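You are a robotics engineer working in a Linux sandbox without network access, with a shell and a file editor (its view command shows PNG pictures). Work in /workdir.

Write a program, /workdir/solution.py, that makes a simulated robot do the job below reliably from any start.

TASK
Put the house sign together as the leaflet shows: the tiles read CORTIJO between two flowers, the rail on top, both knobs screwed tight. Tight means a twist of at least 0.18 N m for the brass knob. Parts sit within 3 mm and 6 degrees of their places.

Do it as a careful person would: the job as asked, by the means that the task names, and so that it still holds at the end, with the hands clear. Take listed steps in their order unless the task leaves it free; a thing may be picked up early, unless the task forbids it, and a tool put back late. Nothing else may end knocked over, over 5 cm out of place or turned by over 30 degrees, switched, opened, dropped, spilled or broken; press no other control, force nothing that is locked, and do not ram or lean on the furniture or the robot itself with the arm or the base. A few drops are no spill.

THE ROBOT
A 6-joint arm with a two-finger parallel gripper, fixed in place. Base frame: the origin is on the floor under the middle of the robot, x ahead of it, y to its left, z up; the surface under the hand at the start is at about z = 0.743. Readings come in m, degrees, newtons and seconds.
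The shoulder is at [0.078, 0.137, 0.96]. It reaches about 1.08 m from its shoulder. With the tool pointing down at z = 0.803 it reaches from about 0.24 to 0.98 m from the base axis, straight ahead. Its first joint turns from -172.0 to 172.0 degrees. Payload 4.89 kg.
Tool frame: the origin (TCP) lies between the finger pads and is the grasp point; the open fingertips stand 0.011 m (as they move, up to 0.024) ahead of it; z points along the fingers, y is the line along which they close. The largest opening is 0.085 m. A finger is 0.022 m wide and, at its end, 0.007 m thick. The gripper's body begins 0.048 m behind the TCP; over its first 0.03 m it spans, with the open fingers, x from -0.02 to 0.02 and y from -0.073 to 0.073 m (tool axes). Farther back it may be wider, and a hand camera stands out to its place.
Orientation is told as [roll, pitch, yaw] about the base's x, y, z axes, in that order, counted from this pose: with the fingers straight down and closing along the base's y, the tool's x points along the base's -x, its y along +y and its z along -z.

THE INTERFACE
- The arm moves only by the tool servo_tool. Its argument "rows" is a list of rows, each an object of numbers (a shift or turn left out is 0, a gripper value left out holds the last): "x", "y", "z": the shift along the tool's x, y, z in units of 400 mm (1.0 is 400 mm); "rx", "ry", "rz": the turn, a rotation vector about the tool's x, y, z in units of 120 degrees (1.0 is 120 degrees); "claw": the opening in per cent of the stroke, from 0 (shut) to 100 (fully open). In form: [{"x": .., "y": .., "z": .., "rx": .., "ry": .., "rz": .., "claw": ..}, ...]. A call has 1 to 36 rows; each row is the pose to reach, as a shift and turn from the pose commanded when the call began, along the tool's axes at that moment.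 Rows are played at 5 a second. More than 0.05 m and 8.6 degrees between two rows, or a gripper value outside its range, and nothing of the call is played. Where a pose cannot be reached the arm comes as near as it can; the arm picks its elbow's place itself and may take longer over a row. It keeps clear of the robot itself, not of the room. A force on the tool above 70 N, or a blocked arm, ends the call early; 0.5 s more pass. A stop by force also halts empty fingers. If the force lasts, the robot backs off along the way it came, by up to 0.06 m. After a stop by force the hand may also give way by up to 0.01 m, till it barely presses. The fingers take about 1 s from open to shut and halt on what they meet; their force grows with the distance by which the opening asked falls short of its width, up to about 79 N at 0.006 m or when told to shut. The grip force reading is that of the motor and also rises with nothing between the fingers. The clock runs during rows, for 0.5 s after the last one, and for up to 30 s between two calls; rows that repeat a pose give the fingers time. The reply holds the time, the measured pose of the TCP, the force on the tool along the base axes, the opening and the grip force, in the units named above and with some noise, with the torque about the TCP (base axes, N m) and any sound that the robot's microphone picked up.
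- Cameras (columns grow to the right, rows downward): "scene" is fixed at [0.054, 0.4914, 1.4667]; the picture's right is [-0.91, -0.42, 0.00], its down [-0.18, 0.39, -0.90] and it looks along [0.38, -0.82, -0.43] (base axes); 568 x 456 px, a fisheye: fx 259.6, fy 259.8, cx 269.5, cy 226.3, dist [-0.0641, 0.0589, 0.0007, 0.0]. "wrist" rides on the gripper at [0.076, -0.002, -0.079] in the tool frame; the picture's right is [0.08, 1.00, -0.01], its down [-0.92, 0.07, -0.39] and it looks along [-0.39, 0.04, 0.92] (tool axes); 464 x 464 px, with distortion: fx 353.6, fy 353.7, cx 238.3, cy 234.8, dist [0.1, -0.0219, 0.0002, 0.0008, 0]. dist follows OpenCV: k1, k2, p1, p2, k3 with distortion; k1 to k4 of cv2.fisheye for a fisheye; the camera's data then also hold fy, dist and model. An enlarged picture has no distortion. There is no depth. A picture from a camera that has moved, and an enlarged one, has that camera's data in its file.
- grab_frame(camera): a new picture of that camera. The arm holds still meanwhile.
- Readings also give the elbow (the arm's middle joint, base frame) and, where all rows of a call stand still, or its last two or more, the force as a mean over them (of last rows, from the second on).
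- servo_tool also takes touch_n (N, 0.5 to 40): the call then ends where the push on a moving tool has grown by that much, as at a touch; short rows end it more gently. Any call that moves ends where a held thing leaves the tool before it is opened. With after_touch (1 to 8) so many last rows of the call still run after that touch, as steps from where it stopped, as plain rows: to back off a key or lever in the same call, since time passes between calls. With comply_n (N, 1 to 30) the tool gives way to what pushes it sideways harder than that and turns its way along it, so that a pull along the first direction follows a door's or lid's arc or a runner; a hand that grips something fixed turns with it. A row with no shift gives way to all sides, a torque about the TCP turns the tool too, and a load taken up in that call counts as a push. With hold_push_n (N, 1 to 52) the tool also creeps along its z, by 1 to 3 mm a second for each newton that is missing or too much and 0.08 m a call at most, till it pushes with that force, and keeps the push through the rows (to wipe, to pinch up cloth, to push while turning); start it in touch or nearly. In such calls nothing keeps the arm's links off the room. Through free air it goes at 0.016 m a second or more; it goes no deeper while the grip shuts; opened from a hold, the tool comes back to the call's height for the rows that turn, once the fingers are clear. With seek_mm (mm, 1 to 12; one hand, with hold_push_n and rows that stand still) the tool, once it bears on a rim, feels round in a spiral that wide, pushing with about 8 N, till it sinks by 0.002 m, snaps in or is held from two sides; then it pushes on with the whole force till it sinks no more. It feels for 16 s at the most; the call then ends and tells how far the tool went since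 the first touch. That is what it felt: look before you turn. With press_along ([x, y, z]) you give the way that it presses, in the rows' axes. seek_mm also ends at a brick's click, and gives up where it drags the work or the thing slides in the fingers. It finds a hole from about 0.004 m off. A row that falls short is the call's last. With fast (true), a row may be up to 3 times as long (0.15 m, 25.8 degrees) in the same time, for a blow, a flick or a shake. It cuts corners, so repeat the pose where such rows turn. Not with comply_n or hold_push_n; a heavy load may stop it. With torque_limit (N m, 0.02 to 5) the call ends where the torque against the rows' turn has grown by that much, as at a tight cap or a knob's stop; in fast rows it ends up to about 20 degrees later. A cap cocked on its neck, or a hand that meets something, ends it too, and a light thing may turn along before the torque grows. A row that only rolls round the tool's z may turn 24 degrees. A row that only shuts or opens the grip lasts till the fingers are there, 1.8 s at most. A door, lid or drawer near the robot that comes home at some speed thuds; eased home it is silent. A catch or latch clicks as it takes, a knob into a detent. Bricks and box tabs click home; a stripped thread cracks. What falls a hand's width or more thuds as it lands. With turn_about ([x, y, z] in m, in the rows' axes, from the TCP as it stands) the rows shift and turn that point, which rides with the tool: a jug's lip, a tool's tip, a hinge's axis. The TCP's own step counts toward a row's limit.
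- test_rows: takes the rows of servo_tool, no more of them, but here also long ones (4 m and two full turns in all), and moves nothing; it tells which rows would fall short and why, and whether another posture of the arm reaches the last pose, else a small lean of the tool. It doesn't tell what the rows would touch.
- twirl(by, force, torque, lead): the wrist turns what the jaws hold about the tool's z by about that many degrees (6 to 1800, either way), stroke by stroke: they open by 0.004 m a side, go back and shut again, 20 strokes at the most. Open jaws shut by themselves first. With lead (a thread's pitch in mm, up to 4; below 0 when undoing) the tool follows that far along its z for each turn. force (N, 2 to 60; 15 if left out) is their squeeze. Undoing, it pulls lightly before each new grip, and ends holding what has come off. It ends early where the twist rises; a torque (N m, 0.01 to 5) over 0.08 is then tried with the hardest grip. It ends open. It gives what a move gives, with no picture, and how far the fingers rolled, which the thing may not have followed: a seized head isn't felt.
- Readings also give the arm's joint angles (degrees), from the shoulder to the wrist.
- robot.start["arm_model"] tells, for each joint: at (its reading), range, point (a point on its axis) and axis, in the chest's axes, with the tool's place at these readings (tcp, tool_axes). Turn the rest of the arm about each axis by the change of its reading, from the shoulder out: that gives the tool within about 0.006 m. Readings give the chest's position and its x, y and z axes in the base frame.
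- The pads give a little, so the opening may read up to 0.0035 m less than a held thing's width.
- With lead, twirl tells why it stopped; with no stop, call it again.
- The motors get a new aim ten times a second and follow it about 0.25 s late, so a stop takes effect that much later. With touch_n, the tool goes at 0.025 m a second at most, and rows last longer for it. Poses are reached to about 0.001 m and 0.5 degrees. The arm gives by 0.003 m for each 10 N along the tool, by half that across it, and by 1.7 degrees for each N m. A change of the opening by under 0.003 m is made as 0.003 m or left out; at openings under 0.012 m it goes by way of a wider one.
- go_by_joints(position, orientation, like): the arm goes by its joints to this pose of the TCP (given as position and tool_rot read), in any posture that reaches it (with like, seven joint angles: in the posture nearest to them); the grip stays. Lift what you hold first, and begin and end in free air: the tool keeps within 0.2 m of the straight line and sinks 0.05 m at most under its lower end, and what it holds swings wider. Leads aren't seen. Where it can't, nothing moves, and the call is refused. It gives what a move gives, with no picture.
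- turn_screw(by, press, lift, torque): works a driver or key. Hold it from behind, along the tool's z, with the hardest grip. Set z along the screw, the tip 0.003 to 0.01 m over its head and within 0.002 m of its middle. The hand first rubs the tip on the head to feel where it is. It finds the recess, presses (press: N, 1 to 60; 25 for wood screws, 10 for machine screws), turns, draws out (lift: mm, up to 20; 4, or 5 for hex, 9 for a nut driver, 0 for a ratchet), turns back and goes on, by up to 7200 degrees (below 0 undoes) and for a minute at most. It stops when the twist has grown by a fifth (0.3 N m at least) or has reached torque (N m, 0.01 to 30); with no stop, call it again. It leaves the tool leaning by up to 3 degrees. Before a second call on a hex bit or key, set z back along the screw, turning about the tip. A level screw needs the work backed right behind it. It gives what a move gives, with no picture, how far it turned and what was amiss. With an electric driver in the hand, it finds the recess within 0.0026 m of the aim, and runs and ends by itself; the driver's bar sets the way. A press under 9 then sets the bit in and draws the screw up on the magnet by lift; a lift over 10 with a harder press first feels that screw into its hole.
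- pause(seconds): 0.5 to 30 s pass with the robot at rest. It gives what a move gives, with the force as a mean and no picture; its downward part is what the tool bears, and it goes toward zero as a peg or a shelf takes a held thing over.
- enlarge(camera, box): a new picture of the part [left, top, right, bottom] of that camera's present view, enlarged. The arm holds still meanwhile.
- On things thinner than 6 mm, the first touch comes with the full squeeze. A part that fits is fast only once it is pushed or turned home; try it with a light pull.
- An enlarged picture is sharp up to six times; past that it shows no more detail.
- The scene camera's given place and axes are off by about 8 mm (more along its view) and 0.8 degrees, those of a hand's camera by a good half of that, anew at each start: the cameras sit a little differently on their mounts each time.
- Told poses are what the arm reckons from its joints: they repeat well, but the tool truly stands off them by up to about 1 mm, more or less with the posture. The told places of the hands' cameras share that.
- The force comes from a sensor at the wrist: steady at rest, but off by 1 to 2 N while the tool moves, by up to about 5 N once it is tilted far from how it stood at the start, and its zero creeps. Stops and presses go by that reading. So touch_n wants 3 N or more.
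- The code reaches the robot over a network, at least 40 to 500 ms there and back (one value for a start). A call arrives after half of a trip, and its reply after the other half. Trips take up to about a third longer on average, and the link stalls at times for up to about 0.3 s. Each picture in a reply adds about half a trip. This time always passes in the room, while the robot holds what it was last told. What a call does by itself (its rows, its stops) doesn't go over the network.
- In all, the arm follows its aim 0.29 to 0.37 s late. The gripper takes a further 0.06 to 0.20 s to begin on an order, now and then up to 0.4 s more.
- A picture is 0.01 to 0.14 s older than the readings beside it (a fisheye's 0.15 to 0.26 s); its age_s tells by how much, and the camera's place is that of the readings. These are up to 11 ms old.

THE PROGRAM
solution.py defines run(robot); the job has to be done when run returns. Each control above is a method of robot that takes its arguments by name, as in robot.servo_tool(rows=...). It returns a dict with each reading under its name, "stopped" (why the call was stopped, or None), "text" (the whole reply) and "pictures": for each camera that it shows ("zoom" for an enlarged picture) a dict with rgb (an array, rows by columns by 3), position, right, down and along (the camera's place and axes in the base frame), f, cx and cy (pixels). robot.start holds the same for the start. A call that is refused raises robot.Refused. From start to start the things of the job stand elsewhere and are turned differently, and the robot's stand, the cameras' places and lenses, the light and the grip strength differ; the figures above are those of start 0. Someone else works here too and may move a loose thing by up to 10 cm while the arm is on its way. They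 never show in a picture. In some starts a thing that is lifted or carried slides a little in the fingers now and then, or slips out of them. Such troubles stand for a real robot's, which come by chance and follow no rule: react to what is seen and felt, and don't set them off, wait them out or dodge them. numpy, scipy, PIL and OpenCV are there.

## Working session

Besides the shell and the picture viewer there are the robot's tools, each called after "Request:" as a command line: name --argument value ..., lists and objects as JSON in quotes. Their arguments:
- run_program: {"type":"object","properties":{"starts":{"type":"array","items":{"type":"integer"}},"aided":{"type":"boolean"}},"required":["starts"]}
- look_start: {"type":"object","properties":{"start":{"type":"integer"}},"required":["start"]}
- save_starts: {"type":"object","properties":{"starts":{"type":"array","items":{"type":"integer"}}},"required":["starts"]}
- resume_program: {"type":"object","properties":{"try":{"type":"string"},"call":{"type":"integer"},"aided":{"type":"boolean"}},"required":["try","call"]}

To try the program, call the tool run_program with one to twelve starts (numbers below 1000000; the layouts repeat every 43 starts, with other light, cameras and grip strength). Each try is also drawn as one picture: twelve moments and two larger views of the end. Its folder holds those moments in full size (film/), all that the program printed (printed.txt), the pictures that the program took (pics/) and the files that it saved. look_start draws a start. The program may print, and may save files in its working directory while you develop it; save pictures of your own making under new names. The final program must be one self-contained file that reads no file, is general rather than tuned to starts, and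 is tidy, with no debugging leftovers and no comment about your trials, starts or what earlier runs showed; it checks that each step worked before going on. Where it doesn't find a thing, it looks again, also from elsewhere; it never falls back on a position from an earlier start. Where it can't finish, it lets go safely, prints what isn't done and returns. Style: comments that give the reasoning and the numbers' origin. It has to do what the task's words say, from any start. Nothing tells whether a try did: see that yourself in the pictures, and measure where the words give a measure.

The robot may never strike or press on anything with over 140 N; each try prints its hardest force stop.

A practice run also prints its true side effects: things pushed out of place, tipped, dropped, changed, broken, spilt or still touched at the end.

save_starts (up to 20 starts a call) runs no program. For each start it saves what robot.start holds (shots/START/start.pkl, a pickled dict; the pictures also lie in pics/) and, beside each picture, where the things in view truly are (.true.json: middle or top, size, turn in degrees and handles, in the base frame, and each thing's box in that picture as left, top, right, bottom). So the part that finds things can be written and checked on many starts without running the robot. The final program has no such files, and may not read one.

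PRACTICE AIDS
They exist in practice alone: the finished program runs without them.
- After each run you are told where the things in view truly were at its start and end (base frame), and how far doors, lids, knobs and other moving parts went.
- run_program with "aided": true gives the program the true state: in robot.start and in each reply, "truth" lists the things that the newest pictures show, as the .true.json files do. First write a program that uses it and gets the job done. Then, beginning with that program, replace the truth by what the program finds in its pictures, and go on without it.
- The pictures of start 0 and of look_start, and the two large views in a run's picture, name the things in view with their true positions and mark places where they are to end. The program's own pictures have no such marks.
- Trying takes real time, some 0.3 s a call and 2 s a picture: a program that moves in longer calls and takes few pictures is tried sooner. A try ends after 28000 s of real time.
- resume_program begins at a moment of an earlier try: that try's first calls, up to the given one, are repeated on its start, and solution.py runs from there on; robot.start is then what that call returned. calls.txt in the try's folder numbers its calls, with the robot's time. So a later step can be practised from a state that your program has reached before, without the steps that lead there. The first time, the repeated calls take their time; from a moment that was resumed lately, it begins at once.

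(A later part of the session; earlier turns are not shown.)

```bash
cd /workdir && ls . src dev tools runs && wc -l src/*.py && cat src/00_head.py src/10_arm.py
```

```text
.:
dev
pics
runs
shots
solution.py
src
start0
tools

dev:
collect.py
exp1.py
exp2.py
exp3.py
exp4.py
exp5.py
exp6.py
exp7.py
hooks.py

runs:
002_start1
004_start9
005_start1
007_start1
008_start0
008_start10
008_start16
008_start2
008_start4
008_start6
009_start6
010_start6
011_start6
012_start6
013_start6
014_start6
015_start6

src:
00_head.py
10_arm.py
20_view.py
30_fit.py
35_calib.py
40_parts.py
50_find.py
55_read.py

tools:
M008.pkl
cal0.py
cover.py
faces.pkl
lay.py
mont.py
off.py
refine.py
tab.py
tab2.py
tri0.py
v.py
x1.npy
xlib.py
   98 src/00_head.py
  127 src/10_arm.py
  163 src/20_view.py
  175 src/30_fit.py
   90 src/35_calib.py
   69 src/40_parts.py
  105 src/50_find.py
   76 src/55_read.py
  903 total
"""Puts the house sign together: nine tiles, the top rail, two brass knobs."""
import cv2
import numpy as np
from scipy import ndimage
from scipy.optimize import least_squares, linear_sum_assignment
from scipy.spatial.transform import Rotation

MM = 0.001
X, Y, Z = np.eye(3)
DOWN = np.diag([-1.0, 1.0, -1.0])  # the tool's axes at roll = pitch = yaw = 0


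class Trouble(Exception):
    """A step did not work; the text says what was seen or felt."""


# ---------------------------------------------------------------- geometry

def norm(v):
    return np.linalg.norm(v, axis=-1)


def unit(v):
    return v / (norm(v)[..., None] + 1e-12)


def wrap(degrees):
    return (degrees + 180.0) % 360.0 - 180.0


def heading(v):
    return np.degrees(np.arctan2(v[1], v[0]))


def towards(degrees):
    return np.array([np.cos(np.radians(degrees)), np.sin(np.radians(degrees)), 0.0])


def turn(vector):
    """The rotation matrix of a rotation vector in degrees."""
    return cv2.Rodrigues(np.radians(np.asarray(vector, float)))[0]


def turn_of(matrix):
    return Rotation.from_matrix(matrix).as_rotvec(degrees=True)


def swing(a, b):
    """The shortest rotation vector that takes direction a to direction b."""
    axis = np.cross(a, b)
    return unit(axis) * np.degrees(np.arctan2(norm(axis), a @ b))


class Pose:
    """A place p and axes R (as columns)."""

    def __init__(self, p=(0, 0, 0), R=np.eye(3)):
        self.p, self.R = np.array(p, float), np.array(R, float)

    def __mul__(self, other):
        return Pose(self.p + self.R @ other.p, self.R @ other.R)

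    def inverse(self):
        return Pose(-self.R.T @ self.p, self.R.T)

    def out(self, points):
        """From this pose's own coordinates to those that it is given in."""
        return np.asarray(points, float) @ self.R.T + self.p

    def into(self, points):
        return (np.asarray(points, float) - self.p) @ self.R

    def shifted(self, by):
        return Pose(self.p + by, self.R)

    def at_height(self, z):
        return self.shifted((z - self.p[2]) * Z)

    def turned(self, vector, about=None):
        about = self.p if about is None else about
        return Pose(about + turn(vector) @ (self.p - about), turn(vector) @ self.R)

    def angle_to(self, other):
        return norm(turn_of(self.R.T @ other.R))

    @property
    def yaw(self):
        return heading(self.R[:, 0])


def upright(p, yaw):
    return Pose(p, turn(yaw * Z))


def pointing(yaw, pitch=0.0):
    """Tool axes with the fingers down, then raised by pitch towards the heading yaw."""
    return turn(yaw * Z) @ turn(-pitch * Y) @ DOWN


# ---------------------------------------------------------------- the arm

STROKE = 85 * MM
ROWS_PER_CALL = 36
ROW_SHIFT, ROW_TURN = 0.4, 120.0  # the units of servo_tool
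FREE_STEP, FREE_TURN = 0.045, 7.5  # per row, just inside the limits of 0.05 m and 8.6 degrees


def tip_reach(opening):
    """How far the fingertips stand ahead of the TCP: on an arc from 24 mm shut to 11 mm open."""
    return (24.3 - 13.3 * (opening / STROKE) ** 2.4) * MM


class Arm:
    """Moves in the base frame. Every move is reckoned from the measured pose, so errors don't add up."""

    def __init__(self, robot):
        self.robot = robot
        self.note(robot.start)
        model = robot.start["arm_model"]
        point, axis = np.array(model["point"]), np.array(model["axis"])
        self.base = np.array(robot.start["chest position"]) + point[0]
        self.side = (point[5] - point[0]) @ axis[1]  # the wrist's offset from the arm's plane
        self.stretch = sum(norm(np.cross(point[b] - point[a], axis[1])) for a, b in ((1, 3), (3, 4)))
        self.knuckle = abs((point[6] - point[5]) @ axis[5])
        self.hand = (np.array(model["tcp"]) - point[5]) @ axis[6]
        self.roll_limit = model["range"][6][1]

    def note(self, reply):
        self.reply = reply
        axes = Rotation.from_euler("xyz", reply["tool_rot"], degrees=True).as_matrix() @ DOWN
        self.pose = Pose(reply["position"], axes)
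        self.opening = reply["gripper_width"]
        self.force = np.array(reply.get("mean force", reply["contact_force"]))
        self.torque = np.array(reply["torque"])
        self.roll = reply["joint angles"][6]
        return reply

    def radius(self, p):
        return norm((p - self.base)[..., :2])

    def bearing(self, p):
        return heading(p - self.base)

    def around(self, radius, bearing, z):
        return np.append((self.base + radius * towards(bearing))[:2], z)

    def wrist(self, pose):
        return pose.out(-self.hand * Z)

    def posture(self, pose):
        """For a tool pose: where the forearm ends, and the angles of the first and last joint."""
        wrist = self.wrist(pose)
        first = self.bearing(wrist) - np.degrees(np.arcsin(min(1.0, self.side / self.radius(wrist))))
        across = towards(first + 90)
        link = unit(np.cross(pose.R[:, 2], across))
        last = heading([-link @ pose.R[:, 0], link @ pose.R[:, 1]])
        return wrist - self.knuckle * link - self.side * across, first, last

    def reaches(self, *poses, spare=6 * MM):
        """A few millimetres and degrees are kept in hand for corrections."""
        return all(norm(forearm - self.base) < self.stretch - spare and abs(last) < self.roll_limit - 5
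                   for forearm, _, last in map(self.posture, poses))

    def between(self, a, b, step, degrees):
        """Poses from a to b. The hand spins the way round that its last joint allows."""
        leans, yaws = [], []
        for pose in (a, b):
            _, first, last = self.posture(pose)
            leans.append(swing(-Z, pose.R[:, 2]))
            yaw = heading(-turn(-leans[-1]) @ pose.R[:, 0])
            yaws.append(first - last + wrap(yaw - first + last))
        angle = np.hypot(yaws[1] - yaws[0], norm(leans[1] - leans[0]))
        count = int(np.ceil(max(norm(b.p - a.p) / step, angle / degrees, 1)))
        while True:
            path = [Pose(a.p + t * (b.p - a.p),
                         turn(leans[0] + t * (leans[1] - leans[0])) @ pointing(yaws[0] + t * (yaws[1] - yaws[0])))
                    for t in np.arange(1, count + 1) / count]
            if max(p.angle_to(q) for p, q in zip([a] + path, path)) < FREE_TURN + 0.2:
                return path
            count += 1

    def play(self, path, opening=None, **options):
        """Sends poses as rows. Tells whether all of them ran."""
        while path:
            rows = []
            for pose in path[:ROWS_PER_CALL]:
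                # The arm follows in steps of 1 mm and 0.5 degrees along the base axes. Asking
                # for whole steps leaves half a step of error at the most.
                shift = np.rint((pose.p - self.pose.p) / MM) * MM
                twist = np.rint(turn_of(pose.R @ self.pose.R.T) / 0.5) * 0.5
                values = [*(shift @ self.pose.R / ROW_SHIFT), *(twist @ self.pose.R / ROW_TURN)]
                rows.append(dict(zip(("x", "y", "z", "rx", "ry", "rz"), map(float, values))))
            if opening is not None:
                rows[0]["claw"] = float(100 * opening / STROKE)
            reply = self.note(self.robot.servo_tool(rows=rows, **options))
            if reply["stopped"] or "out of reach" in reply["text"]:
                return False
            path = path[ROWS_PER_CALL:]
            if path:
                path = self.between(self.pose, path[0], FREE_STEP + 0.003, FREE_TURN) + path[1:]
        return True

    def move(self, *stations, step=FREE_STEP, degrees=FREE_TURN, opening=None, rest=0, **options):
        """Straight lines through the stations. It dwells at the corners, which the lag would cut."""
        path, last = [], self.pose
        for station in stations:
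            path += path[-1:] + self.between(last, station, step, degrees)
            last = station
        return self.play(path + path[-1:] * rest, opening, **options)

    def spin(self, by, rate=23.0, **options):
        """Rolls the hand round its own axis, rate degrees a row. Tells whether it got all the way."""
        count = int(np.clip(np.ceil(abs(by) / rate), 1, ROWS_PER_CALL))
        rows = [{"rz": float(by * (i + 1) / count / ROW_TURN)} for i in range(count)]
        return not self.note(self.robot.servo_tool(rows=rows, **options))["stopped"]

    def grip(self, opening):
        self.play([self.pose], opening)
        return self.opening

    def feel(self):
        """The steady force on the tool."""
        self.note(self.robot.pause(seconds=0.5))
        return self.force
```

```bash
cd /workdir && cat src/20_view.py src/30_fit.py
```

```text
# ---------------------------------------------------------------- pictures

def blur(image, sigma):
    return cv2.GaussianBlur(image, (0, 0), sigma)


def sample(image, pixels):
    """The image's values at an array of (column, row) places."""
    flat = np.asarray(pixels, np.float32).reshape(-1, 2)
    padded = np.concatenate([flat, np.zeros((1000 - len(flat) % 1000, 2), np.float32)]).reshape(-1, 1000, 2)
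    values = cv2.remap(image, padded, None, cv2.INTER_LINEAR, borderMode=cv2.BORDER_REPLICATE)
    return values.reshape((-1,) + image.shape[2:])[:len(flat)].reshape(pixels.shape[:-1] + image.shape[2:])


def behind(eye, points, boxes):
    """Which points are hidden from the eye by boxes, each a pair of its low and high corner."""
    way = points - eye
    way = np.where(abs(way) < 1e-9, 1e-9, way)
    hidden = np.zeros(points.shape[:-1], bool)
    for low, high in boxes:
        a, b = (low - eye) / way, (high - eye) / way
        enter, leave = np.minimum(a, b).max(-1), np.maximum(a, b).min(-1)
        hidden |= (enter < leave) & (enter < 1) & (leave > 0)
    return hidden


def corners(box):
    return np.array([[box[i][0], box[j][1], box[k][2]] for i in (0, 1) for j in (0, 1) for k in (0, 1)])


def finger_boxes(opening):
    """In tool axes: each pad, and the links behind it, which spread out towards the gripper's body."""
    half, tip = opening / 2, tip_reach(opening)
    right = np.array([[[-11.5 * MM, half, tip - 38 * MM], [11.5 * MM, half + 8 * MM, tip + 0.5 * MM]],
                      [[-14 * MM, half + 4 * MM, tip - 60 * MM], [14 * MM, half + 16 * MM, tip - 12 * MM]],
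                      [[-20 * MM, half + 3 * MM, tip - 62 * MM], [20 * MM, half + 34 * MM, tip - 36 * MM]]])
    return np.concatenate([right, np.sort(right * [1, -1, 1], axis=1)])


class Grid:
    """A level raster: columns run along x, rows along y."""

    def __init__(self, centre, half, cell):
        self.cell, self.count = cell, int(2 * half / cell) + 1
        self.origin = np.asarray(centre[:2], float) - cell * (self.count // 2)

    def place(self, column, row, z):
        column, row, z = np.broadcast_arrays(column, row, z)
        return np.stack([self.origin[0] + column * self.cell, self.origin[1] + row * self.cell, z], -1)

    def places(self, z):
        return self.place(*np.meshgrid(np.arange(self.count), np.arange(self.count)), z)

    def cells(self, points):
        return (np.asarray(points)[..., :2] - self.origin) / self.cell


class View:
    """An undistorted picture of the wrist camera. lens.mount corrects the camera's told pose."""

    def __init__(self, picture, lens, tool, opening):
        self.picture, self.lens, self.tool, self.opening = picture, lens, tool, opening
        self.rgb, self.smoothed = picture["rgb"].astype(np.float32), {}
        self.size = self.rgb.shape[1::-1]
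        self.f, self.centre = picture["f"], np.array([picture["cx"], picture["cy"]])
        self.told = told_pose(picture)
        self.clear = np.ones(self.rgb.shape[:2], np.uint8)  # 0 where the fingers are in the way
        for box in finger_boxes(opening):
            self.cover(tool.out(corners(box + np.array([[-lens.doubt], [lens.doubt]]))))

    @property
    def pose(self):
        return self.told * self.lens.mount

    def repainted(self, rgb):
        """The same view with other pixels, and with the fingers not masked."""
        view = View({**self.picture, "rgb": rgb}, self.lens, self.tool, self.opening)
        view.clear[:] = 1
        return view

    def smooth(self, sigma):
        sigma = max(0.7, round(0.6 * sigma))
        if sigma not in self.smoothed:
            self.smoothed[sigma] = blur(self.rgb, sigma)
        return self.smoothed[sigma]

    def cover(self, points):
        outline = cv2.convexHull(np.clip(self.project(points), -2e4, 2e4).astype(np.int32))
        cv2.fillConvexPoly(self.clear, outline, 0)

    def project(self, points):
        local = self.pose.into(points)
        return self.f * local[..., :2] / np.maximum(local[..., 2:], 0.01) + self.centre

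    def rays(self, pixels):
        flat = (np.asarray(pixels, float) - self.centre) / self.f
        return np.concatenate([flat, np.ones_like(flat[..., :1])], -1) @ self.pose.R.T

    def on_level(self, pixels, z):
        rays, eye = self.rays(pixels), self.pose.p
        return eye + rays * (z - eye[2]) / rays[..., 2:]

    def shows(self, pixels, margin=3):
        inside = ((pixels > margin) & (pixels < np.array(self.size) - 1 - margin)).all(-1)
        return inside & (sample(self.clear, pixels) > 0)

    def flatten(self, image, grid, z):
        """The image as it would lie on the grid at height z, and where it is valid."""
        pose = self.pose
        lens = np.array([[self.f, 0, self.centre[0]], [0, self.f, self.centre[1]], [0, 0, 1]])
        warp = lens @ pose.R.T @ np.column_stack([grid.cell * X, grid.cell * Y, grid.place(0, 0, z) - pose.p])
        shape = (grid.count, grid.count)
        flat = cv2.warpPerspective(image, warp, shape, flags=cv2.INTER_LINEAR | cv2.WARP_INVERSE_MAP,
                                   borderMode=cv2.BORDER_REPLICATE)
        clear = cv2.erode(self.clear, np.ones((5, 5)), borderValue=0)
        valid = cv2.warpPerspective(clear, warp, shape, flags=cv2.INTER_NEAREST | cv2.WARP_INVERSE_MAP)
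        index = np.arange(grid.count)
        return flat, (valid > 0) & (warp[2, 0] * index + warp[2, 1] * index[:, None] + warp[2, 2] > 0)


def told_pose(picture):
    axes = np.column_stack([picture["right"], picture["down"], picture["along"]])
    return Pose(picture["position"], Rotation.from_matrix(axes).as_matrix())


class Lens:
    """The wrist camera."""

    def __init__(self, arm):
        self.arm = arm
        picture = arm.robot.grab_frame(camera="wrist")["pictures"]["wrist"]
        self.f, self.centre = picture["f"], np.array([picture["cx"], picture["cy"]])
        self.size = np.array(picture["rgb"].shape[1::-1])
        self.bracket = arm.pose.inverse() * told_pose(picture)
        self.mount = Pose()
        self.doubt = 7 * MM  # how far off the fingers may appear; the told place is about 5 mm out

    def at(self, tool):
        return tool * self.bracket * self.mount

    def pixels(self, tool, points):
        local = self.at(tool).into(points)
        return self.f * local[..., :2] / np.maximum(local[..., 2:], 0.01) + self.centre

    def look(self, points=None, margin=8 * MM):
        """A picture enlarged to the points with a margin round them, or the whole view."""
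        low, high = np.zeros(2), self.size
        if points is not None:
            points = np.reshape(points, (-1, 3))
            pixels = np.clip(self.pixels(self.arm.pose, points), 0, self.size)
            distance = norm(points.mean(0) - self.at(self.arm.pose).p)
            half = np.ptp(pixels, axis=0).max() / 2 + self.f * margin / distance
            half = np.clip(half, self.size.min() / 12, self.size.min() / 2)  # sharp up to six times
            middle = np.clip((pixels.min(0) + pixels.max(0)) / 2, half, self.size - half)
            low, high = middle - half, middle + half
        reply = self.arm.robot.enlarge(camera="wrist", box=[int(round(v)) for v in (*low, *high)])
        return View(reply["pictures"]["zoom"], self, self.arm.pose, self.arm.opening)

    def aimed(self, point, axes, distance, row=-0.15):
        """The tool pose with these axes that has the point a little above the picture's middle."""
        return Pose(point - axes @ self.at(Pose()).out(distance * unit(np.array([0, row, 1.0]))), axes)


# ---------------------------------------------------------------- fitting shapes to edges

def box(x, y, z):
    """A box from three ranges in mm; a single number means plus and minus that much."""
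    return np.array([sorted(span) if np.ndim(span) else (-span, span) for span in (x, y, z)], float).T * MM


def strokes(lines, spacing):
    """Points along straight lines, clear of their ends, and the lines' directions there."""
    points, tangents = [], []
    for a, b in lines:
        count = max(2, int(norm(b - a) / spacing))
        points.append(a + np.outer((np.arange(count) + 0.75) / (count + 0.5), b - a))
        tangents.append(np.tile(unit(b - a), (count, 1)))
    return np.concatenate(points), np.concatenate(tangents)


def box_lines(solid, foot=True):
    ends = corners(solid)
    return [(ends[i], ends[i | bit]) for i in range(8) for bit in (1, 2, 4)
            if not i & bit and (foot or (i | bit) & 1)]


def ring(centre, radius, count):
    angle = np.arange(count) * 2 * np.pi / count
    spokes = np.column_stack([np.cos(angle), np.sin(angle), np.zeros(count)])
    return centre + radius * spokes, np.cross(Z, spokes)


def joined(*parts):
    return tuple(np.concatenate(column) for column in zip(*parts))


class Shape:
    """Boxes that fill and hide space, and edges that show, at nominal size."""

    def __init__(self, boxes, edges):
        self.boxes = np.array(boxes)
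        self.points, self.tangents = edges

    def edges(self, eye):
        core = self.boxes + np.array([[0.3 * MM], [-0.3 * MM]])
        shown = ~behind(eye, self.points, core)
        return self.points[shown], self.tangents[shown]


class Thing:
    def __init__(self, shape, pose, scale, name=None):
        self.shape, self.pose, self.scale, self.name = shape, pose, scale, name
        self.match = 0.0  # the share of its edges that the last fit found

    def moved(self, pose):
        return Thing(self.shape, pose, self.scale, self.name)

    def out(self, points):
        return self.pose.out(self.scale * np.asarray(points))

    def into(self, points):
        return self.pose.into(points) / self.scale

    @property
    def middle(self):
        return self.out(self.shape.boxes[0].mean(0))

    def corners(self):
        return self.out(np.concatenate([corners(solid) for solid in self.shape.boxes]))

    def hides(self, eye, points):
        return behind(self.into(eye), self.into(points), self.shape.boxes + np.array([[-0.5 * MM], [0.5 * MM]]))

    def distance(self, points):
        local = self.into(points)[..., None, :]
        outside = np.maximum(self.shape.boxes[:, 0] - local, local - self.shape.boxes[:, 1])
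        return self.scale * (norm(np.maximum(outside, 0)) + np.minimum(outside.max(-1), 0)).min(-1)


class Probes:
    """Short scans across each edge of a thing that the views should show. Each gives, over
    the offset from the expected place, how strong an edge the picture has there (0 to 1)."""
    STEPS = np.linspace(-1, 1, 41)

    def __init__(self, thing, views, reach, others=()):
        parts = [self.scan(thing, view, reach, others) for view in views]
        parts = [part for part in parts if part]
        self.count = sum(len(part[0]) for part in parts)
        if parts:
            self.points, self.normals, self.reach, self.pixel, self.strength = joined(*parts)

    def scan(self, thing, view, reach, others):
        eye = view.pose.p
        points, tangents = thing.shape.edges(thing.into(eye))
        points, tangents = thing.out(points), tangents @ thing.pose.R.T
        normals = np.cross(unit(points - eye), tangents)
        keep = (norm(normals) > 0.15) & view.shows(view.project(points), 5)
        for other in others:
            keep[keep] = ~other.hides(eye, points[keep])
        if not keep.any():
            return None
        points, tangents, normals = points[keep], tangents[keep], unit(normals[keep])
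        pixel = norm(points - eye) / view.f
        reach = np.maximum(reach, 3 * pixel)
        across = points[:, None] + (reach[:, None] * self.STEPS)[..., None] * normals[:, None]
        colours = sum(sample(view.smooth(np.median(reach / pixel) / 20),
                             view.project(across + (along * pixel[:, None] * tangents)[:, None]))
                      for along in (-2, -0.7, 0.7, 2)) / 4
        # The change of colour over about a pixel, against the brightness there; 4 % counts as half an edge.
        change = norm(np.gradient(colours, axis=1)) * np.maximum(20 * pixel / reach, 1)[:, None]
        change = ndimage.gaussian_filter1d(change, 1.0, axis=1, mode="nearest")
        change /= norm(colours).mean(1, keepdims=True) + 40
        return points, normals, reach, pixel, change / (change + 0.04)

    def at(self, offsets):
        index = np.clip(np.rint(20 + 20 * offsets / self.reach).astype(int), 0, 40)
        return self.strength[np.arange(self.count), index]

    def peaks(self, expected, spread):
        """For each scan the best edge near the expected offset: its offset and strength."""
        s = self.strength
        left, middle, right = s[:, :-2], s[:, 1:-1], s[:, 2:]
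        fine = np.clip((right - left) / np.maximum(2 * (2 * middle - left - right), 1e-9), -0.5, 0.5)
        offsets = (self.STEPS[1:-1] + fine / 20) * self.reach[:, None]
        height = middle * ((middle >= left) & (middle > right))
        best = np.argmax(height / (1 + ((offsets - expected[:, None]) / spread[:, None]) ** 2), axis=1)
        rows = np.arange(self.count)
        return offsets[rows, best], height[rows, best]

    def tolerance(self):
        return np.hypot(0.4 * MM, 0.7 * self.pixel)  # bevels and the arm's error, and the picture's blur

    def match(self):
        if self.count < 6:
            return 0.0
        offsets, height = self.peaks(np.zeros(self.count), self.tolerance())
        return np.mean(np.minimum(height / 0.4, 1) * np.exp(-0.5 * (offsets / self.tolerance()) ** 2))


# How freely a fit may change a thing: shifts along (mm) and turns about (degrees) the given axes, scale.
ON_TABLE = (10, 10, 0, 0, 0, 10, 0)
AT_ANY_HEIGHT = (10, 10, 3, 0, 0, 10, 0)


def fit(thing, views, reaches, freedom=ON_TABLE, others=(), axes=np.eye(3)):
    """Moves the thing so that its edges meet those in the views, looking less far (mm) in each round."""
    units = np.array([MM] * 3 + [np.radians(1)] * 3 + [1])
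    free = np.flatnonzero(freedom)
    slack = (np.array(freedom) * units)[free]
    others = [other for other in others if other is not thing]
    total = np.zeros(len(free))
    for reach in reaches:
        probes = Probes(thing, views, reach * MM, others)
        if probes.count < 6:
            break
        levers = probes.points - thing.pose.p
        effect = np.column_stack([probes.normals @ axes, np.cross(levers, probes.normals) @ axes,
                                  (levers * probes.normals).sum(1)])[:, free]
        # Begin at the best of many moves within reach, lest the nearest wrong edge capture the fit.
        span = np.minimum(slack, 0.8 * reach * MM / (abs(effect).max(0) + 1e-9))
        trials = np.random.default_rng(0).uniform(-1, 1, (600, len(free))) * span
        trials *= np.linspace(0, 1, len(trials))[:, None] ** 0.3
        move = trials[np.argmax(probes.at(trials @ effect.T) @ (1 / probes.tolerance()))]
        for widen in (0.25, 0.15, 0.1, 0.05):
            spread = probes.tolerance() + widen * reach * MM
            offsets, height = probes.peaks(effect @ move, 1.5 * spread)
            weight = height ** 2 / (spread ** 2 + (offsets - effect @ move) ** 2)
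            move = np.linalg.solve((effect.T * weight) @ effect + np.diag(slack ** -2.0),
                                   (effect.T * weight) @ offsets - total / slack ** 2)
        total += move
        change = np.zeros(7)
        change[free] = move
        thing.pose = thing.pose.turned(axes @ np.degrees(change[3:6])).shifted(axes @ change[:3])
        thing.scale *= 1 + change[6]
    thing.match = Probes(thing, views, 1.5 * MM, others).match()
    return thing
```

```bash
cd /workdir && cat src/35_calib.py src/40_parts.py src/50_find.py src/55_read.py
```

```text
def grain(view, grid, z):
    """The fine pattern of the surface at height z, free of exposure and shading."""
    flat, valid = view.flatten(np.log(view.rgb.sum(2) + 30), grid, z)
    return blur(flat, 1.0) - blur(flat, 4.0), valid


def match_patch(first, second, column, row, half, search):
    """Where a patch of the first image lies in the second, and how firmly in each direction."""
    def cut(image, r):
        return image[row - r:row + r + 1, column - r:column + r + 1]

    scores = cv2.matchTemplate(cut(second, half + search), cut(first, half), cv2.TM_CCOEFF_NORMED)
    _, best, _, (u, v) = cv2.minMaxLoc(scores[1:-1, 1:-1])
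    k = scores[v:v + 3, u:u + 3].astype(float)
    twist = (k[0, 2] + k[2, 0] - k[0, 0] - k[2, 2]) / 4
    bend, axes = np.linalg.eigh([[2 * best - k[1, 0] - k[1, 2], twist], [twist, 2 * best - k[0, 1] - k[2, 1]]])
    if best < 0.7 or bend[1] < 0.05:
        return None
    slope = np.array([k[1, 2] - k[1, 0], k[2, 1] - k[0, 1]]) / 2
    fine = axes @ np.clip(slope @ axes / np.maximum(bend, 0.01), -1, 1)
    firmness = np.sqrt(np.clip(bend - 0.02, 0, 0.2) / 0.2)  # a grain line holds only across itself
    return np.array([column + u, row + v]) + 1 - search + fine, firmness[:, None] * axes.T


def match_grain(views, grid, z, half, search):
    """Patches of the table, 24 mm apart, each followed from one view that shows it to the next."""
    layers = [grain(view, grid, z) for view in views]
    images = [np.clip(image, -0.04, 0.04) for image, _ in layers]  # so that things don't outweigh the grain
    reach, matches = half + 3, []
    for row in range(60, grid.count - 60, 24):
        for column in range(60, grid.count - 60, 24):
            showing = [i for i, (_, valid) in enumerate(layers)
                       if valid[row - reach:row + reach + 1:reach, column - reach:column + reach + 1:reach].all()]
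            for i, j in zip(showing, showing[1:] + showing[:1]):
                found = i != j and match_patch(images[i], images[j], column, row, half, search)
                if found:
                    matches.append((i, j, views[i].pose.into(grid.place(column, row, z)),
                                    views[j].pose.into(grid.place(*found[0], z)), found[1]))
    if len(matches) < 50:
        raise Trouble("the views of the table have too little in common to check the camera")
    return [np.array(part) for part in zip(*matches)]


def seen_tcp(views):
    """Where the open fingers put the TCP, in the camera's axes. In the mean of many views they
    alone stay sharp. A finger is 22 mm wide and 6.5 mm thick, 1.5 mm of that being its pad."""
    mean = views[0].repainted(np.mean([view.rgb for view in views], axis=0))
    half, tip = mean.opening / 2 / MM, tip_reach(STROKE) / MM
    lines = [((-11, 0, -20), (-11, 0, 8)), ((11, 1.5, -20), (11, 1.5, 9)), ((11, 6.5, -20), (11, 6.5, 9)),
             ((-8, 0, tip), (8, 0, tip)), ((11, 1.5, tip), (11, 6.5, tip))]
    lines = (np.array(lines) + half * Y) * MM
    shape = Shape([box(1, 1, 1)], strokes([*lines, *(lines * [1, -1, 1])], 1.5 * MM))
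    fingers = max((fit(Thing(shape, mean.tool * Pose((x * MM, 0, z * MM)), 1.0), [mean], (9, 5, 3, 1.5, 1),
                       (8, 8, 8, 0, 0, 0, 0)) for x in (-6, 0, 6) for z in (-6, 0, 6)), key=lambda t: t.match)
    if fingers.match < 0.6:
        raise Trouble("the fingers can't be made out in the wrist camera")
    return mean.pose.into(fingers.pose.p)


def calibrate(lens, views, centre, table):
    """Finds the camera's error on its mount and the table's height: the fingers must appear where
    they are, and the wood grain of all views must coincide. Returns that height."""
    grid = Grid(centre, 0.5, 1 * MM)
    eyes, axes = np.array([v.told.p for v in views]), np.array([v.told.R for v in views])

    def mount(x):
        return Pose(x[:3] * MM, turn(x[3:6] / 10))  # in mm and tenths of a degree, both off by about 5

    def landing(x, which, directions):
        eye = eyes[which] + axes[which] @ mount(x).p
        ray = np.einsum("nij,nj->ni", axes[which], directions @ mount(x).R.T)
        return (eye + ray * (table + x[6] * MM - eye[:, 2:]) / ray[:, 2:])[:, :2]

    def misfit(x, tolerance, tcp, first, second, from_first, from_second, firmness):
        gap = np.einsum("nij,nj->ni", firmness, landing(x, first, from_first) - landing(x, second, from_second))
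        gap = np.sign(gap) * tolerance * np.sqrt(np.log1p((gap / MM / tolerance) ** 2))  # spares wrong matches
        return np.concatenate([gap.ravel(), 50 * (lens.bracket * mount(x)).out(tcp) / MM, x[:6] / 10])

    x = np.zeros(7)
    x[:3] = (lens.bracket.into(np.zeros(3)) - seen_tcp(views)) / MM
    # The first search covers 1 cm of table height and a degree of the mount, seen from opposite sides.
    for half, search, tolerances in ((26, 24, (5, 1.5)), (18, 6, (0.7,)), (14, 3, (0.5,))):
        lens.mount = mount(x)
        data = [seen_tcp(views), *match_grain(views, grid, table + x[6] * MM, half, search)]
        for tolerance in tolerances:
            x = least_squares(misfit, x, args=(tolerance, *data), max_nfev=25, ftol=1e-5).x
    lens.mount, lens.doubt = mount(x), 1 * MM
    return table + x[6] * MM


# ---------------------------------------------------------------- the parts
# Sizes in mm, measured in enlarged pictures of a kit whose tiles are 60 mm tall. A kit's parts share
# one scale, which is found from its frame. x runs the way that the sign reads, -y is its front.

TILE_WIDTH, TILE_THICK, TILE_HEIGHT = 30.2, 7.2, 59.8
PITCH = 33.5  # from pocket to pocket
POCKET_FLOOR, LIP_TOP, WALL_TOP = 12.0, 23.0, 36.4
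STUD, POST_TOP, STUD_TOP, STUD_RADIUS = 160.7, 72.1, 89.5, 3.0  # STUD: from the frame's middle
RAIL_HALF, RAIL_WIDTH, RAIL_THICK, RAIL_LIP = 171.5, 17.8, 5.5, 7.5
KNOB_PROFILE = [(0, 9), (4, 9), (7, 12.4), (16, 12.4), (21.6, 9), (24, 4), (28, 5), (33, 1)]  # height, radius


def tile_shape():
    """Its origin is the middle of its foot."""
    body = box(TILE_WIDTH / 2, TILE_THICK / 2, (0, TILE_HEIGHT))
    shown = box(TILE_WIDTH / 2, TILE_THICK / 2, (20, TILE_HEIGHT))  # a holder or a pocket hides the rest
    lines = box_lines(shown, foot=False)
    top, sides = [[line for line in lines if (line[0][2] == line[1][2]) == level] for level in (True, False)]
    return Shape([body], joined(strokes(top, 2.4 * MM), strokes(sides, 6 * MM)))


def frame_shape():
    """Its origin is the middle of its underside."""
    plate = box(177.5, 35, (0, 6))
    posts = [box((end * STUD - 7.8, end * STUD + 7.8), 7.8, (6, POST_TOP)) for end in (-1, 1)]
    rings = [box((end * 168, end * 192.5), 2.5, (30, 70)) for end in (-1, 1)]
    studs = [box((end * STUD - 3, end * STUD + 3), 3, (POST_TOP, STUD_TOP)) for end in (-1, 1)]
    walls = [box(150.5, (-7, -4), (6, LIP_TOP)), box(150.5, (4, 7), (6, WALL_TOP))]
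    sides, ends = [[line for line in box_lines(plate, foot=False) if line[0][k] != line[1][k]] for k in (0, 1)]
    return Shape([plate, *posts, *rings, *studs, *walls],
                 joined(strokes(sides, 9 * MM), strokes(ends, 4 * MM),
                        *[strokes(box_lines(post, foot=False), 4 * MM) for post in posts]))


def rail_shape():
    """Its origin is the middle of the face that rests on the posts; the lips hang below that."""
    bar = box(RAIL_HALF, RAIL_WIDTH / 2, (0, RAIL_THICK))
    sides, ends = [[line for line in box_lines(bar, foot=False) if line[0][k] != line[1][k]] for k in (0, 1)]
    holes = [ring(np.array([end * STUD, 0, RAIL_THICK]) * MM, 3.9 * MM, 14) for end in (-1, 1)]
    return Shape([bar, box(150, RAIL_WIDTH / 2, (-RAIL_LIP, 0))],
                 joined(strokes(sides, 8 * MM), strokes(ends, 2.5 * MM), *holes))


class KnobShape(Shape):
    """A turned part. Its origin is the middle of its foot, where the thread opens."""

    def __init__(self, profile=KNOB_PROFILE):
        self.heights, self.radii = np.array(profile).T * MM
        creases = profile[:4] + profile[5:] + [(0, 4.2)]  # the dome is smooth; the thread's mouth is countersunk
        super().__init__([box(11, 11, (0, 24)), box(4, 4, (24, 33))],
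                         joined(*[ring(z * MM * Z, r * MM, int(8 + 2 * r)) for z, r in creases]))

    def edges(self, eye):
        lines = []
        for z0, z1, r0, r1 in zip(self.heights, self.heights[1:], self.radii, self.radii[1:]):
            # A cone's outline runs where its surface normal is square to the line of sight.
            cosine = (r0 + (r1 - r0) * (eye[2] - z0) / (z1 - z0)) / (norm(eye[:2]) + 1e-9)
            for side in (-1, 1) if abs(cosine) < 1 else ():
                spoke = towards(heading(eye) + side * np.degrees(np.arccos(cosine)))
                lines.append((r0 * spoke + z0 * Z, r1 * spoke + z1 * Z))
        points, tangents = joined((self.points, self.tangents), *[strokes([line], 2.2 * MM) for line in lines])
        way = points[:, None] + unit(eye - points)[:, None] * np.geomspace(0.7 * MM, 30 * MM, 14)[:, None]
        inside = norm(way[..., :2]) < np.interp(way[..., 2], self.heights, self.radii, 0, 0) - 0.15 * MM
        return points[~inside.any(1)], tangents[~inside.any(1)]


TILE, FRAME, RAIL, KNOB = tile_shape(), frame_shape(), rail_shape(), KnobShape()

# ---------------------------------------------------------------- finding the parts

def mosaic(views, grid, z, feature):
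    """The mean over the views of a feature of the picture as it would lie at height z.
    Only what is at that height falls on the same cells in all of them."""
    total, count = 0, np.float32(0.01)
    for view in views:
        flat, valid = view.flatten(view.rgb, grid, z)
        total, count = total + feature(flat, view) * valid[..., None], count + valid[..., None]
    return total / count, count


def warmth(rgb):
    return (rgb[..., 0] - rgb[..., 2]) / (rgb[..., 0] + rgb[..., 2] + 20)


def iron_and_wood(flat, view):
    """Wood of any stain is warm in colour; iron has less than half as much red."""
    pixels = view.rgb[::4, ::4]
    red = np.median(np.append(pixels[warmth(pixels) > 0.15, 0], 128))
    iron = np.clip((0.7 - flat[..., 0] / red) / 0.2, 0, 1)
    return np.dstack([iron, np.clip(warmth(flat) / 0.06 - 1, 0, 1) * (1 - iron)]).astype(np.float32)


def edge_field(flat, view):
    """Edges as vectors at twice the angle of their normals, so that dark to light and light to dark agree."""
    flat = blur(flat, 0.7)
    gx, gy = cv2.Scharr(flat, -1, 1, 0, scale=1 / 32), cv2.Scharr(flat, -1, 0, 1, scale=1 / 32)
    add = np.ones((1, 3))
    cosine, sine = cv2.transform(gx * gx - gy * gy, add), cv2.transform(2 * gx * gy, add)
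    square = cv2.magnitude(cosine, sine) + 1e-6
    change = np.sqrt(square) / (blur(cv2.transform(flat, add), 2) / np.sqrt(3) + 40)
    return np.dstack([cosine, sine]) * (change / (change + 0.03) / square)[..., None].astype(np.float32)


def patch_mean(image, size, offset=(0, 0)):
    """For each cell the mean over a rectangle of this size that lies this far from it (in cells)."""
    mean = cv2.blur(image, tuple(2 * int(v / 2) + 1 for v in size))
    return cv2.warpAffine(mean, np.array([[1.0, 0, -offset[0]], [0, 1, -offset[1]]]), image.shape[::-1])


def summits(score, count):
    rows, columns = np.nonzero((score == cv2.dilate(score, np.ones((9, 9)))) & (score > 0.3 * score.max()))
    order = np.argsort(-score[rows, columns])[:count]
    return zip(columns[order], rows[order])


def best_places(image, grid, z, yaws, rate, count, apart):
    """Rates the image turned to each yaw. Gives the best ratings and poses, none close to a better one."""
    found, middle = [], (grid.count // 2,) * 2
    for yaw in yaws:
        warp = cv2.getRotationMatrix2D(middle, yaw, 1)
        score = rate(cv2.warpAffine(image, warp, image.shape[:2]), yaw)
        found += [(score[row, column], upright(grid.place(*cv2.invertAffineTransform(warp) @ (column, row, 1), z), yaw))
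                  for column, row in summits(score, count)]
    best = []
    for score, pose in sorted(found, key=lambda item: -item[0]):
        if len(best) < count and all(norm(pose.p - other.p) > apart for _, other in best):
            best.append((score, pose))
    return best


def dark_bars(views, grid, z, length, width, gap):
    """Bars of iron with wood on all sides, a gap away."""
    length, width, gap = np.array([length, width, gap]) / grid.cell

    def rate(image, yaw):
        iron, wood = cv2.split(image)
        sides = [patch_mean(wood, (length, 5), (0, k * (width / 2 + gap))) for k in (-1, 1)]
        ends = [patch_mean(iron, (7, width), (k * (length / 2 + gap), 0)) for k in (-1, 1)]
        return patch_mean(iron, (length, width)) ** 2 * np.sqrt(abs(np.minimum(*sides))) * (1 - 0.15 * sum(ends))

    return best_places(mosaic(views, grid, z, iron_and_wood)[0], grid, z, range(0, 180, 2), rate, 3, 0.03)


def shared_edges(views, grid, z):
    """Thin edges at height z. Few views prove less than many; wood grain runs on evenly and cancels."""
    field, count = mosaic(views, grid, z, edge_field)
    return (field - blur(field, 3)) * count / (count + 1.5)


def rectangles(views, grid, z, length, width, count):
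    length, width = length / grid.cell, width / grid.cell

    def rate(field, yaw):
        across = field @ towards(2 * yaw)[:2].astype(np.float32)
        sides = [-patch_mean(across, (length - 3, 1), (0, k * width / 2)) for k in (-1, 1)]
        ends = [patch_mean(across, (1, width - 2), (k * length / 2, 0)) for k in (-1, 1)]
        return sum(sides) + np.minimum(*sides) + 0.5 * sum(ends)

    return best_places(shared_edges(views, grid, z), grid, z, range(0, 180, 5), rate, count, 9 * MM)


def circles(views, grid, z, radius, count):
    x, y = np.meshgrid(*[np.arange(-15, 16)] * 2)
    rim = np.exp(-0.5 * ((np.hypot(x, y) - radius / grid.cell) / 1.2) ** 2 + 2j * np.arctan2(y, x))
    rim /= abs(rim).sum()

    def rate(field, yaw):
        return cv2.filter2D(field[..., 0], -1, rim.real) + cv2.filter2D(field[..., 1], -1, rim.imag)

    field, seen = mosaic(views, grid, z, edge_field)
    return best_places(field * seen / (seen + 1.5), grid, z, [0], rate, count, 18 * MM)


# ---------------------------------------------------------------- reading the tiles

FLOWER, BLANK = "flower", "blank"
SIGN = [FLOWER, *"CORTIJO", FLOWER]

# The glaze as brush strokes, traced from enlarged pictures: the width, then x and z along it (mm).
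LEFT_BOW = (3.8, -4.5, 36, -6.7, 33, -7.3, 29.5, -6.7, 26, -4.5, 23)
RIGHT_BOW = (3.8, 4.5, 36, 6.7, 33, 7.3, 29.5, 6.7, 26, 4.5, 23)
STEM, FOOT_SERIF = (4.2, 0, 36.8, 0, 22.2), (1.1, -4.3, 20.9, 4.3, 20.9)
BRUSH_STROKES = {
    "C": [LEFT_BOW, (1.6, 7.3, 34, 7.3, 37.3, 2, 38.2, -4, 37), (1.6, 7.5, 25, 7.5, 21.8, 2, 20.7, -4, 22)],
    "O": [LEFT_BOW, RIGHT_BOW, (1.4, -4, 37.2, 0, 38.2, 4, 37.2), (1.4, -4, 21.8, 0, 20.7, 4, 21.8)],
    "R": [(4.2, -5, 36.8, -5, 22.2), (3.8, 3, 36.3, 4.7, 33.5, 2, 29, 6, 22.3), (1.2, -9, 38, 2, 38),
          (1.4, -4, 28.9, 2, 28.9), (1.1, -9, 20.9, -1, 20.9), (1.1, 5, 20.9, 9.3, 20.9)],
    "T": [STEM, FOOT_SERIF, (1.5, -8.2, 34.3, -8, 38, 8, 38, 8.2, 34.3)],
    "I": [STEM, FOOT_SERIF, (1.1, -4.2, 38.1, 4.2, 38.1)],
    "J": [(4.2, 1.7, 36.8, 1.7, 25, 0.3, 23), (1.6, 0, 21, -5, 21.3, -5.2, 24.2), (1.1, -2.5, 38.1, 5.6, 38.1)],
    FLOWER: [(19.6, 0, 37.3, 0, 37.3), (2.6, 0, 28, 0, 10), (4.5, -9, 21.5, -3, 16, 3, 16, 9, 21.5)],
}
FACE = np.stack(np.meshgrid(np.arange(-12, 12.1, 0.5), -TILE_THICK / 2, np.arange(18, 48.1, 0.5)), -1)[0] * MM


def paint(brush_strokes):
    """The glaze at the points of FACE, and 1 mm to the sides and 2 mm up and down for a slight misfit."""
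    canvas = np.ones((265, 345), np.float32)  # in tenths of a mm, rows along x
    for width, *path in brush_strokes:
        points = np.rint((np.reshape(path, (-1, 2)) - (-13.2, 15.8))[:, ::-1] * 10).astype(np.int32)
        cv2.polylines(canvas, [points], False, 0, int(10 * width))
    return blur(canvas, 7)[2::5, 2::5].copy()


GLAZES = {name: paint(brush_strokes) for name, brush_strokes in BRUSH_STROKES.items()}


def in_sight(eye, points, things):
    shown = np.ones(points.shape[:-1], bool)
    for thing in things:
        shown &= ~thing.hides(eye, points)
    return shown


def read_face(tile, views, neighbours):
    """What the best view shows on the tile's face: a name, BLANK, or None if it can't be told."""
    best, ratings, points = 500, {}, tile.out(FACE)  # fewer than 500 pixels blur the serifs away
    for view in views:
        pixels = view.project(points)
        area = abs(np.linalg.det([pixels[-1, 0] - pixels[0, 0], pixels[0, -1] - pixels[0, 0]]))
        if area > best and tile.into(view.pose.p)[1] < 0:
            shown = (view.shows(pixels) & in_sight(view.pose.p, points, neighbours)).astype(np.uint8)
            if shown.mean() > 0.6 and area * shown.mean() ** 3 > best:
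                best = area * shown.mean() ** 3
                green = blur(sample(view.rgb, pixels)[..., 1], 0.8)  # blue and red glaze both lack green
                ratings = {name: np.nan_to_num(cv2.matchTemplate(glaze, green, cv2.TM_CCOEFF_NORMED, mask=shown)).max()
                           for name, glaze in GLAZES.items()}
    if not ratings:
        return None
    second, first = sorted(ratings, key=ratings.get)[-2:]
    if ratings[first] > 0.8 and 1 - ratings[second] > 1.5 * (1 - ratings[first]):
        return first
    return BLANK if ratings[first] < 0.55 else None


def wall_evidence(frame, view):
    """Above 0 if the frame's tall wall is at its back, as supposed. Seen from 18 to 38 degrees to
    one side, the wall's top makes an edge, and its mirror image lies against plain iron."""
    eye = frame.into(view.pose.p) - WALL_TOP * MM * Z
    along, across = np.meshgrid(np.arange(-130, 131, 4), np.linspace(-2.5, 2.5, 11), indexing="ij")
    pixels = np.array([view.project(frame.out(np.dstack([along, y + across, WALL_TOP + 0 * along]) * MM))
                       for y in (6.4, -6.4)])
    shown = view.shows(pixels).all((0, 2))
    if shown.sum() < 15 or not 18 < abs(heading(eye[:0:-1])) < 38:
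        return 0.0
    back, front = np.log(sample(view.rgb, pixels[:, shown]).sum(-1).mean(1) + 30).std(1)
    return np.log((back + 0.01) / (front + 0.01))
```

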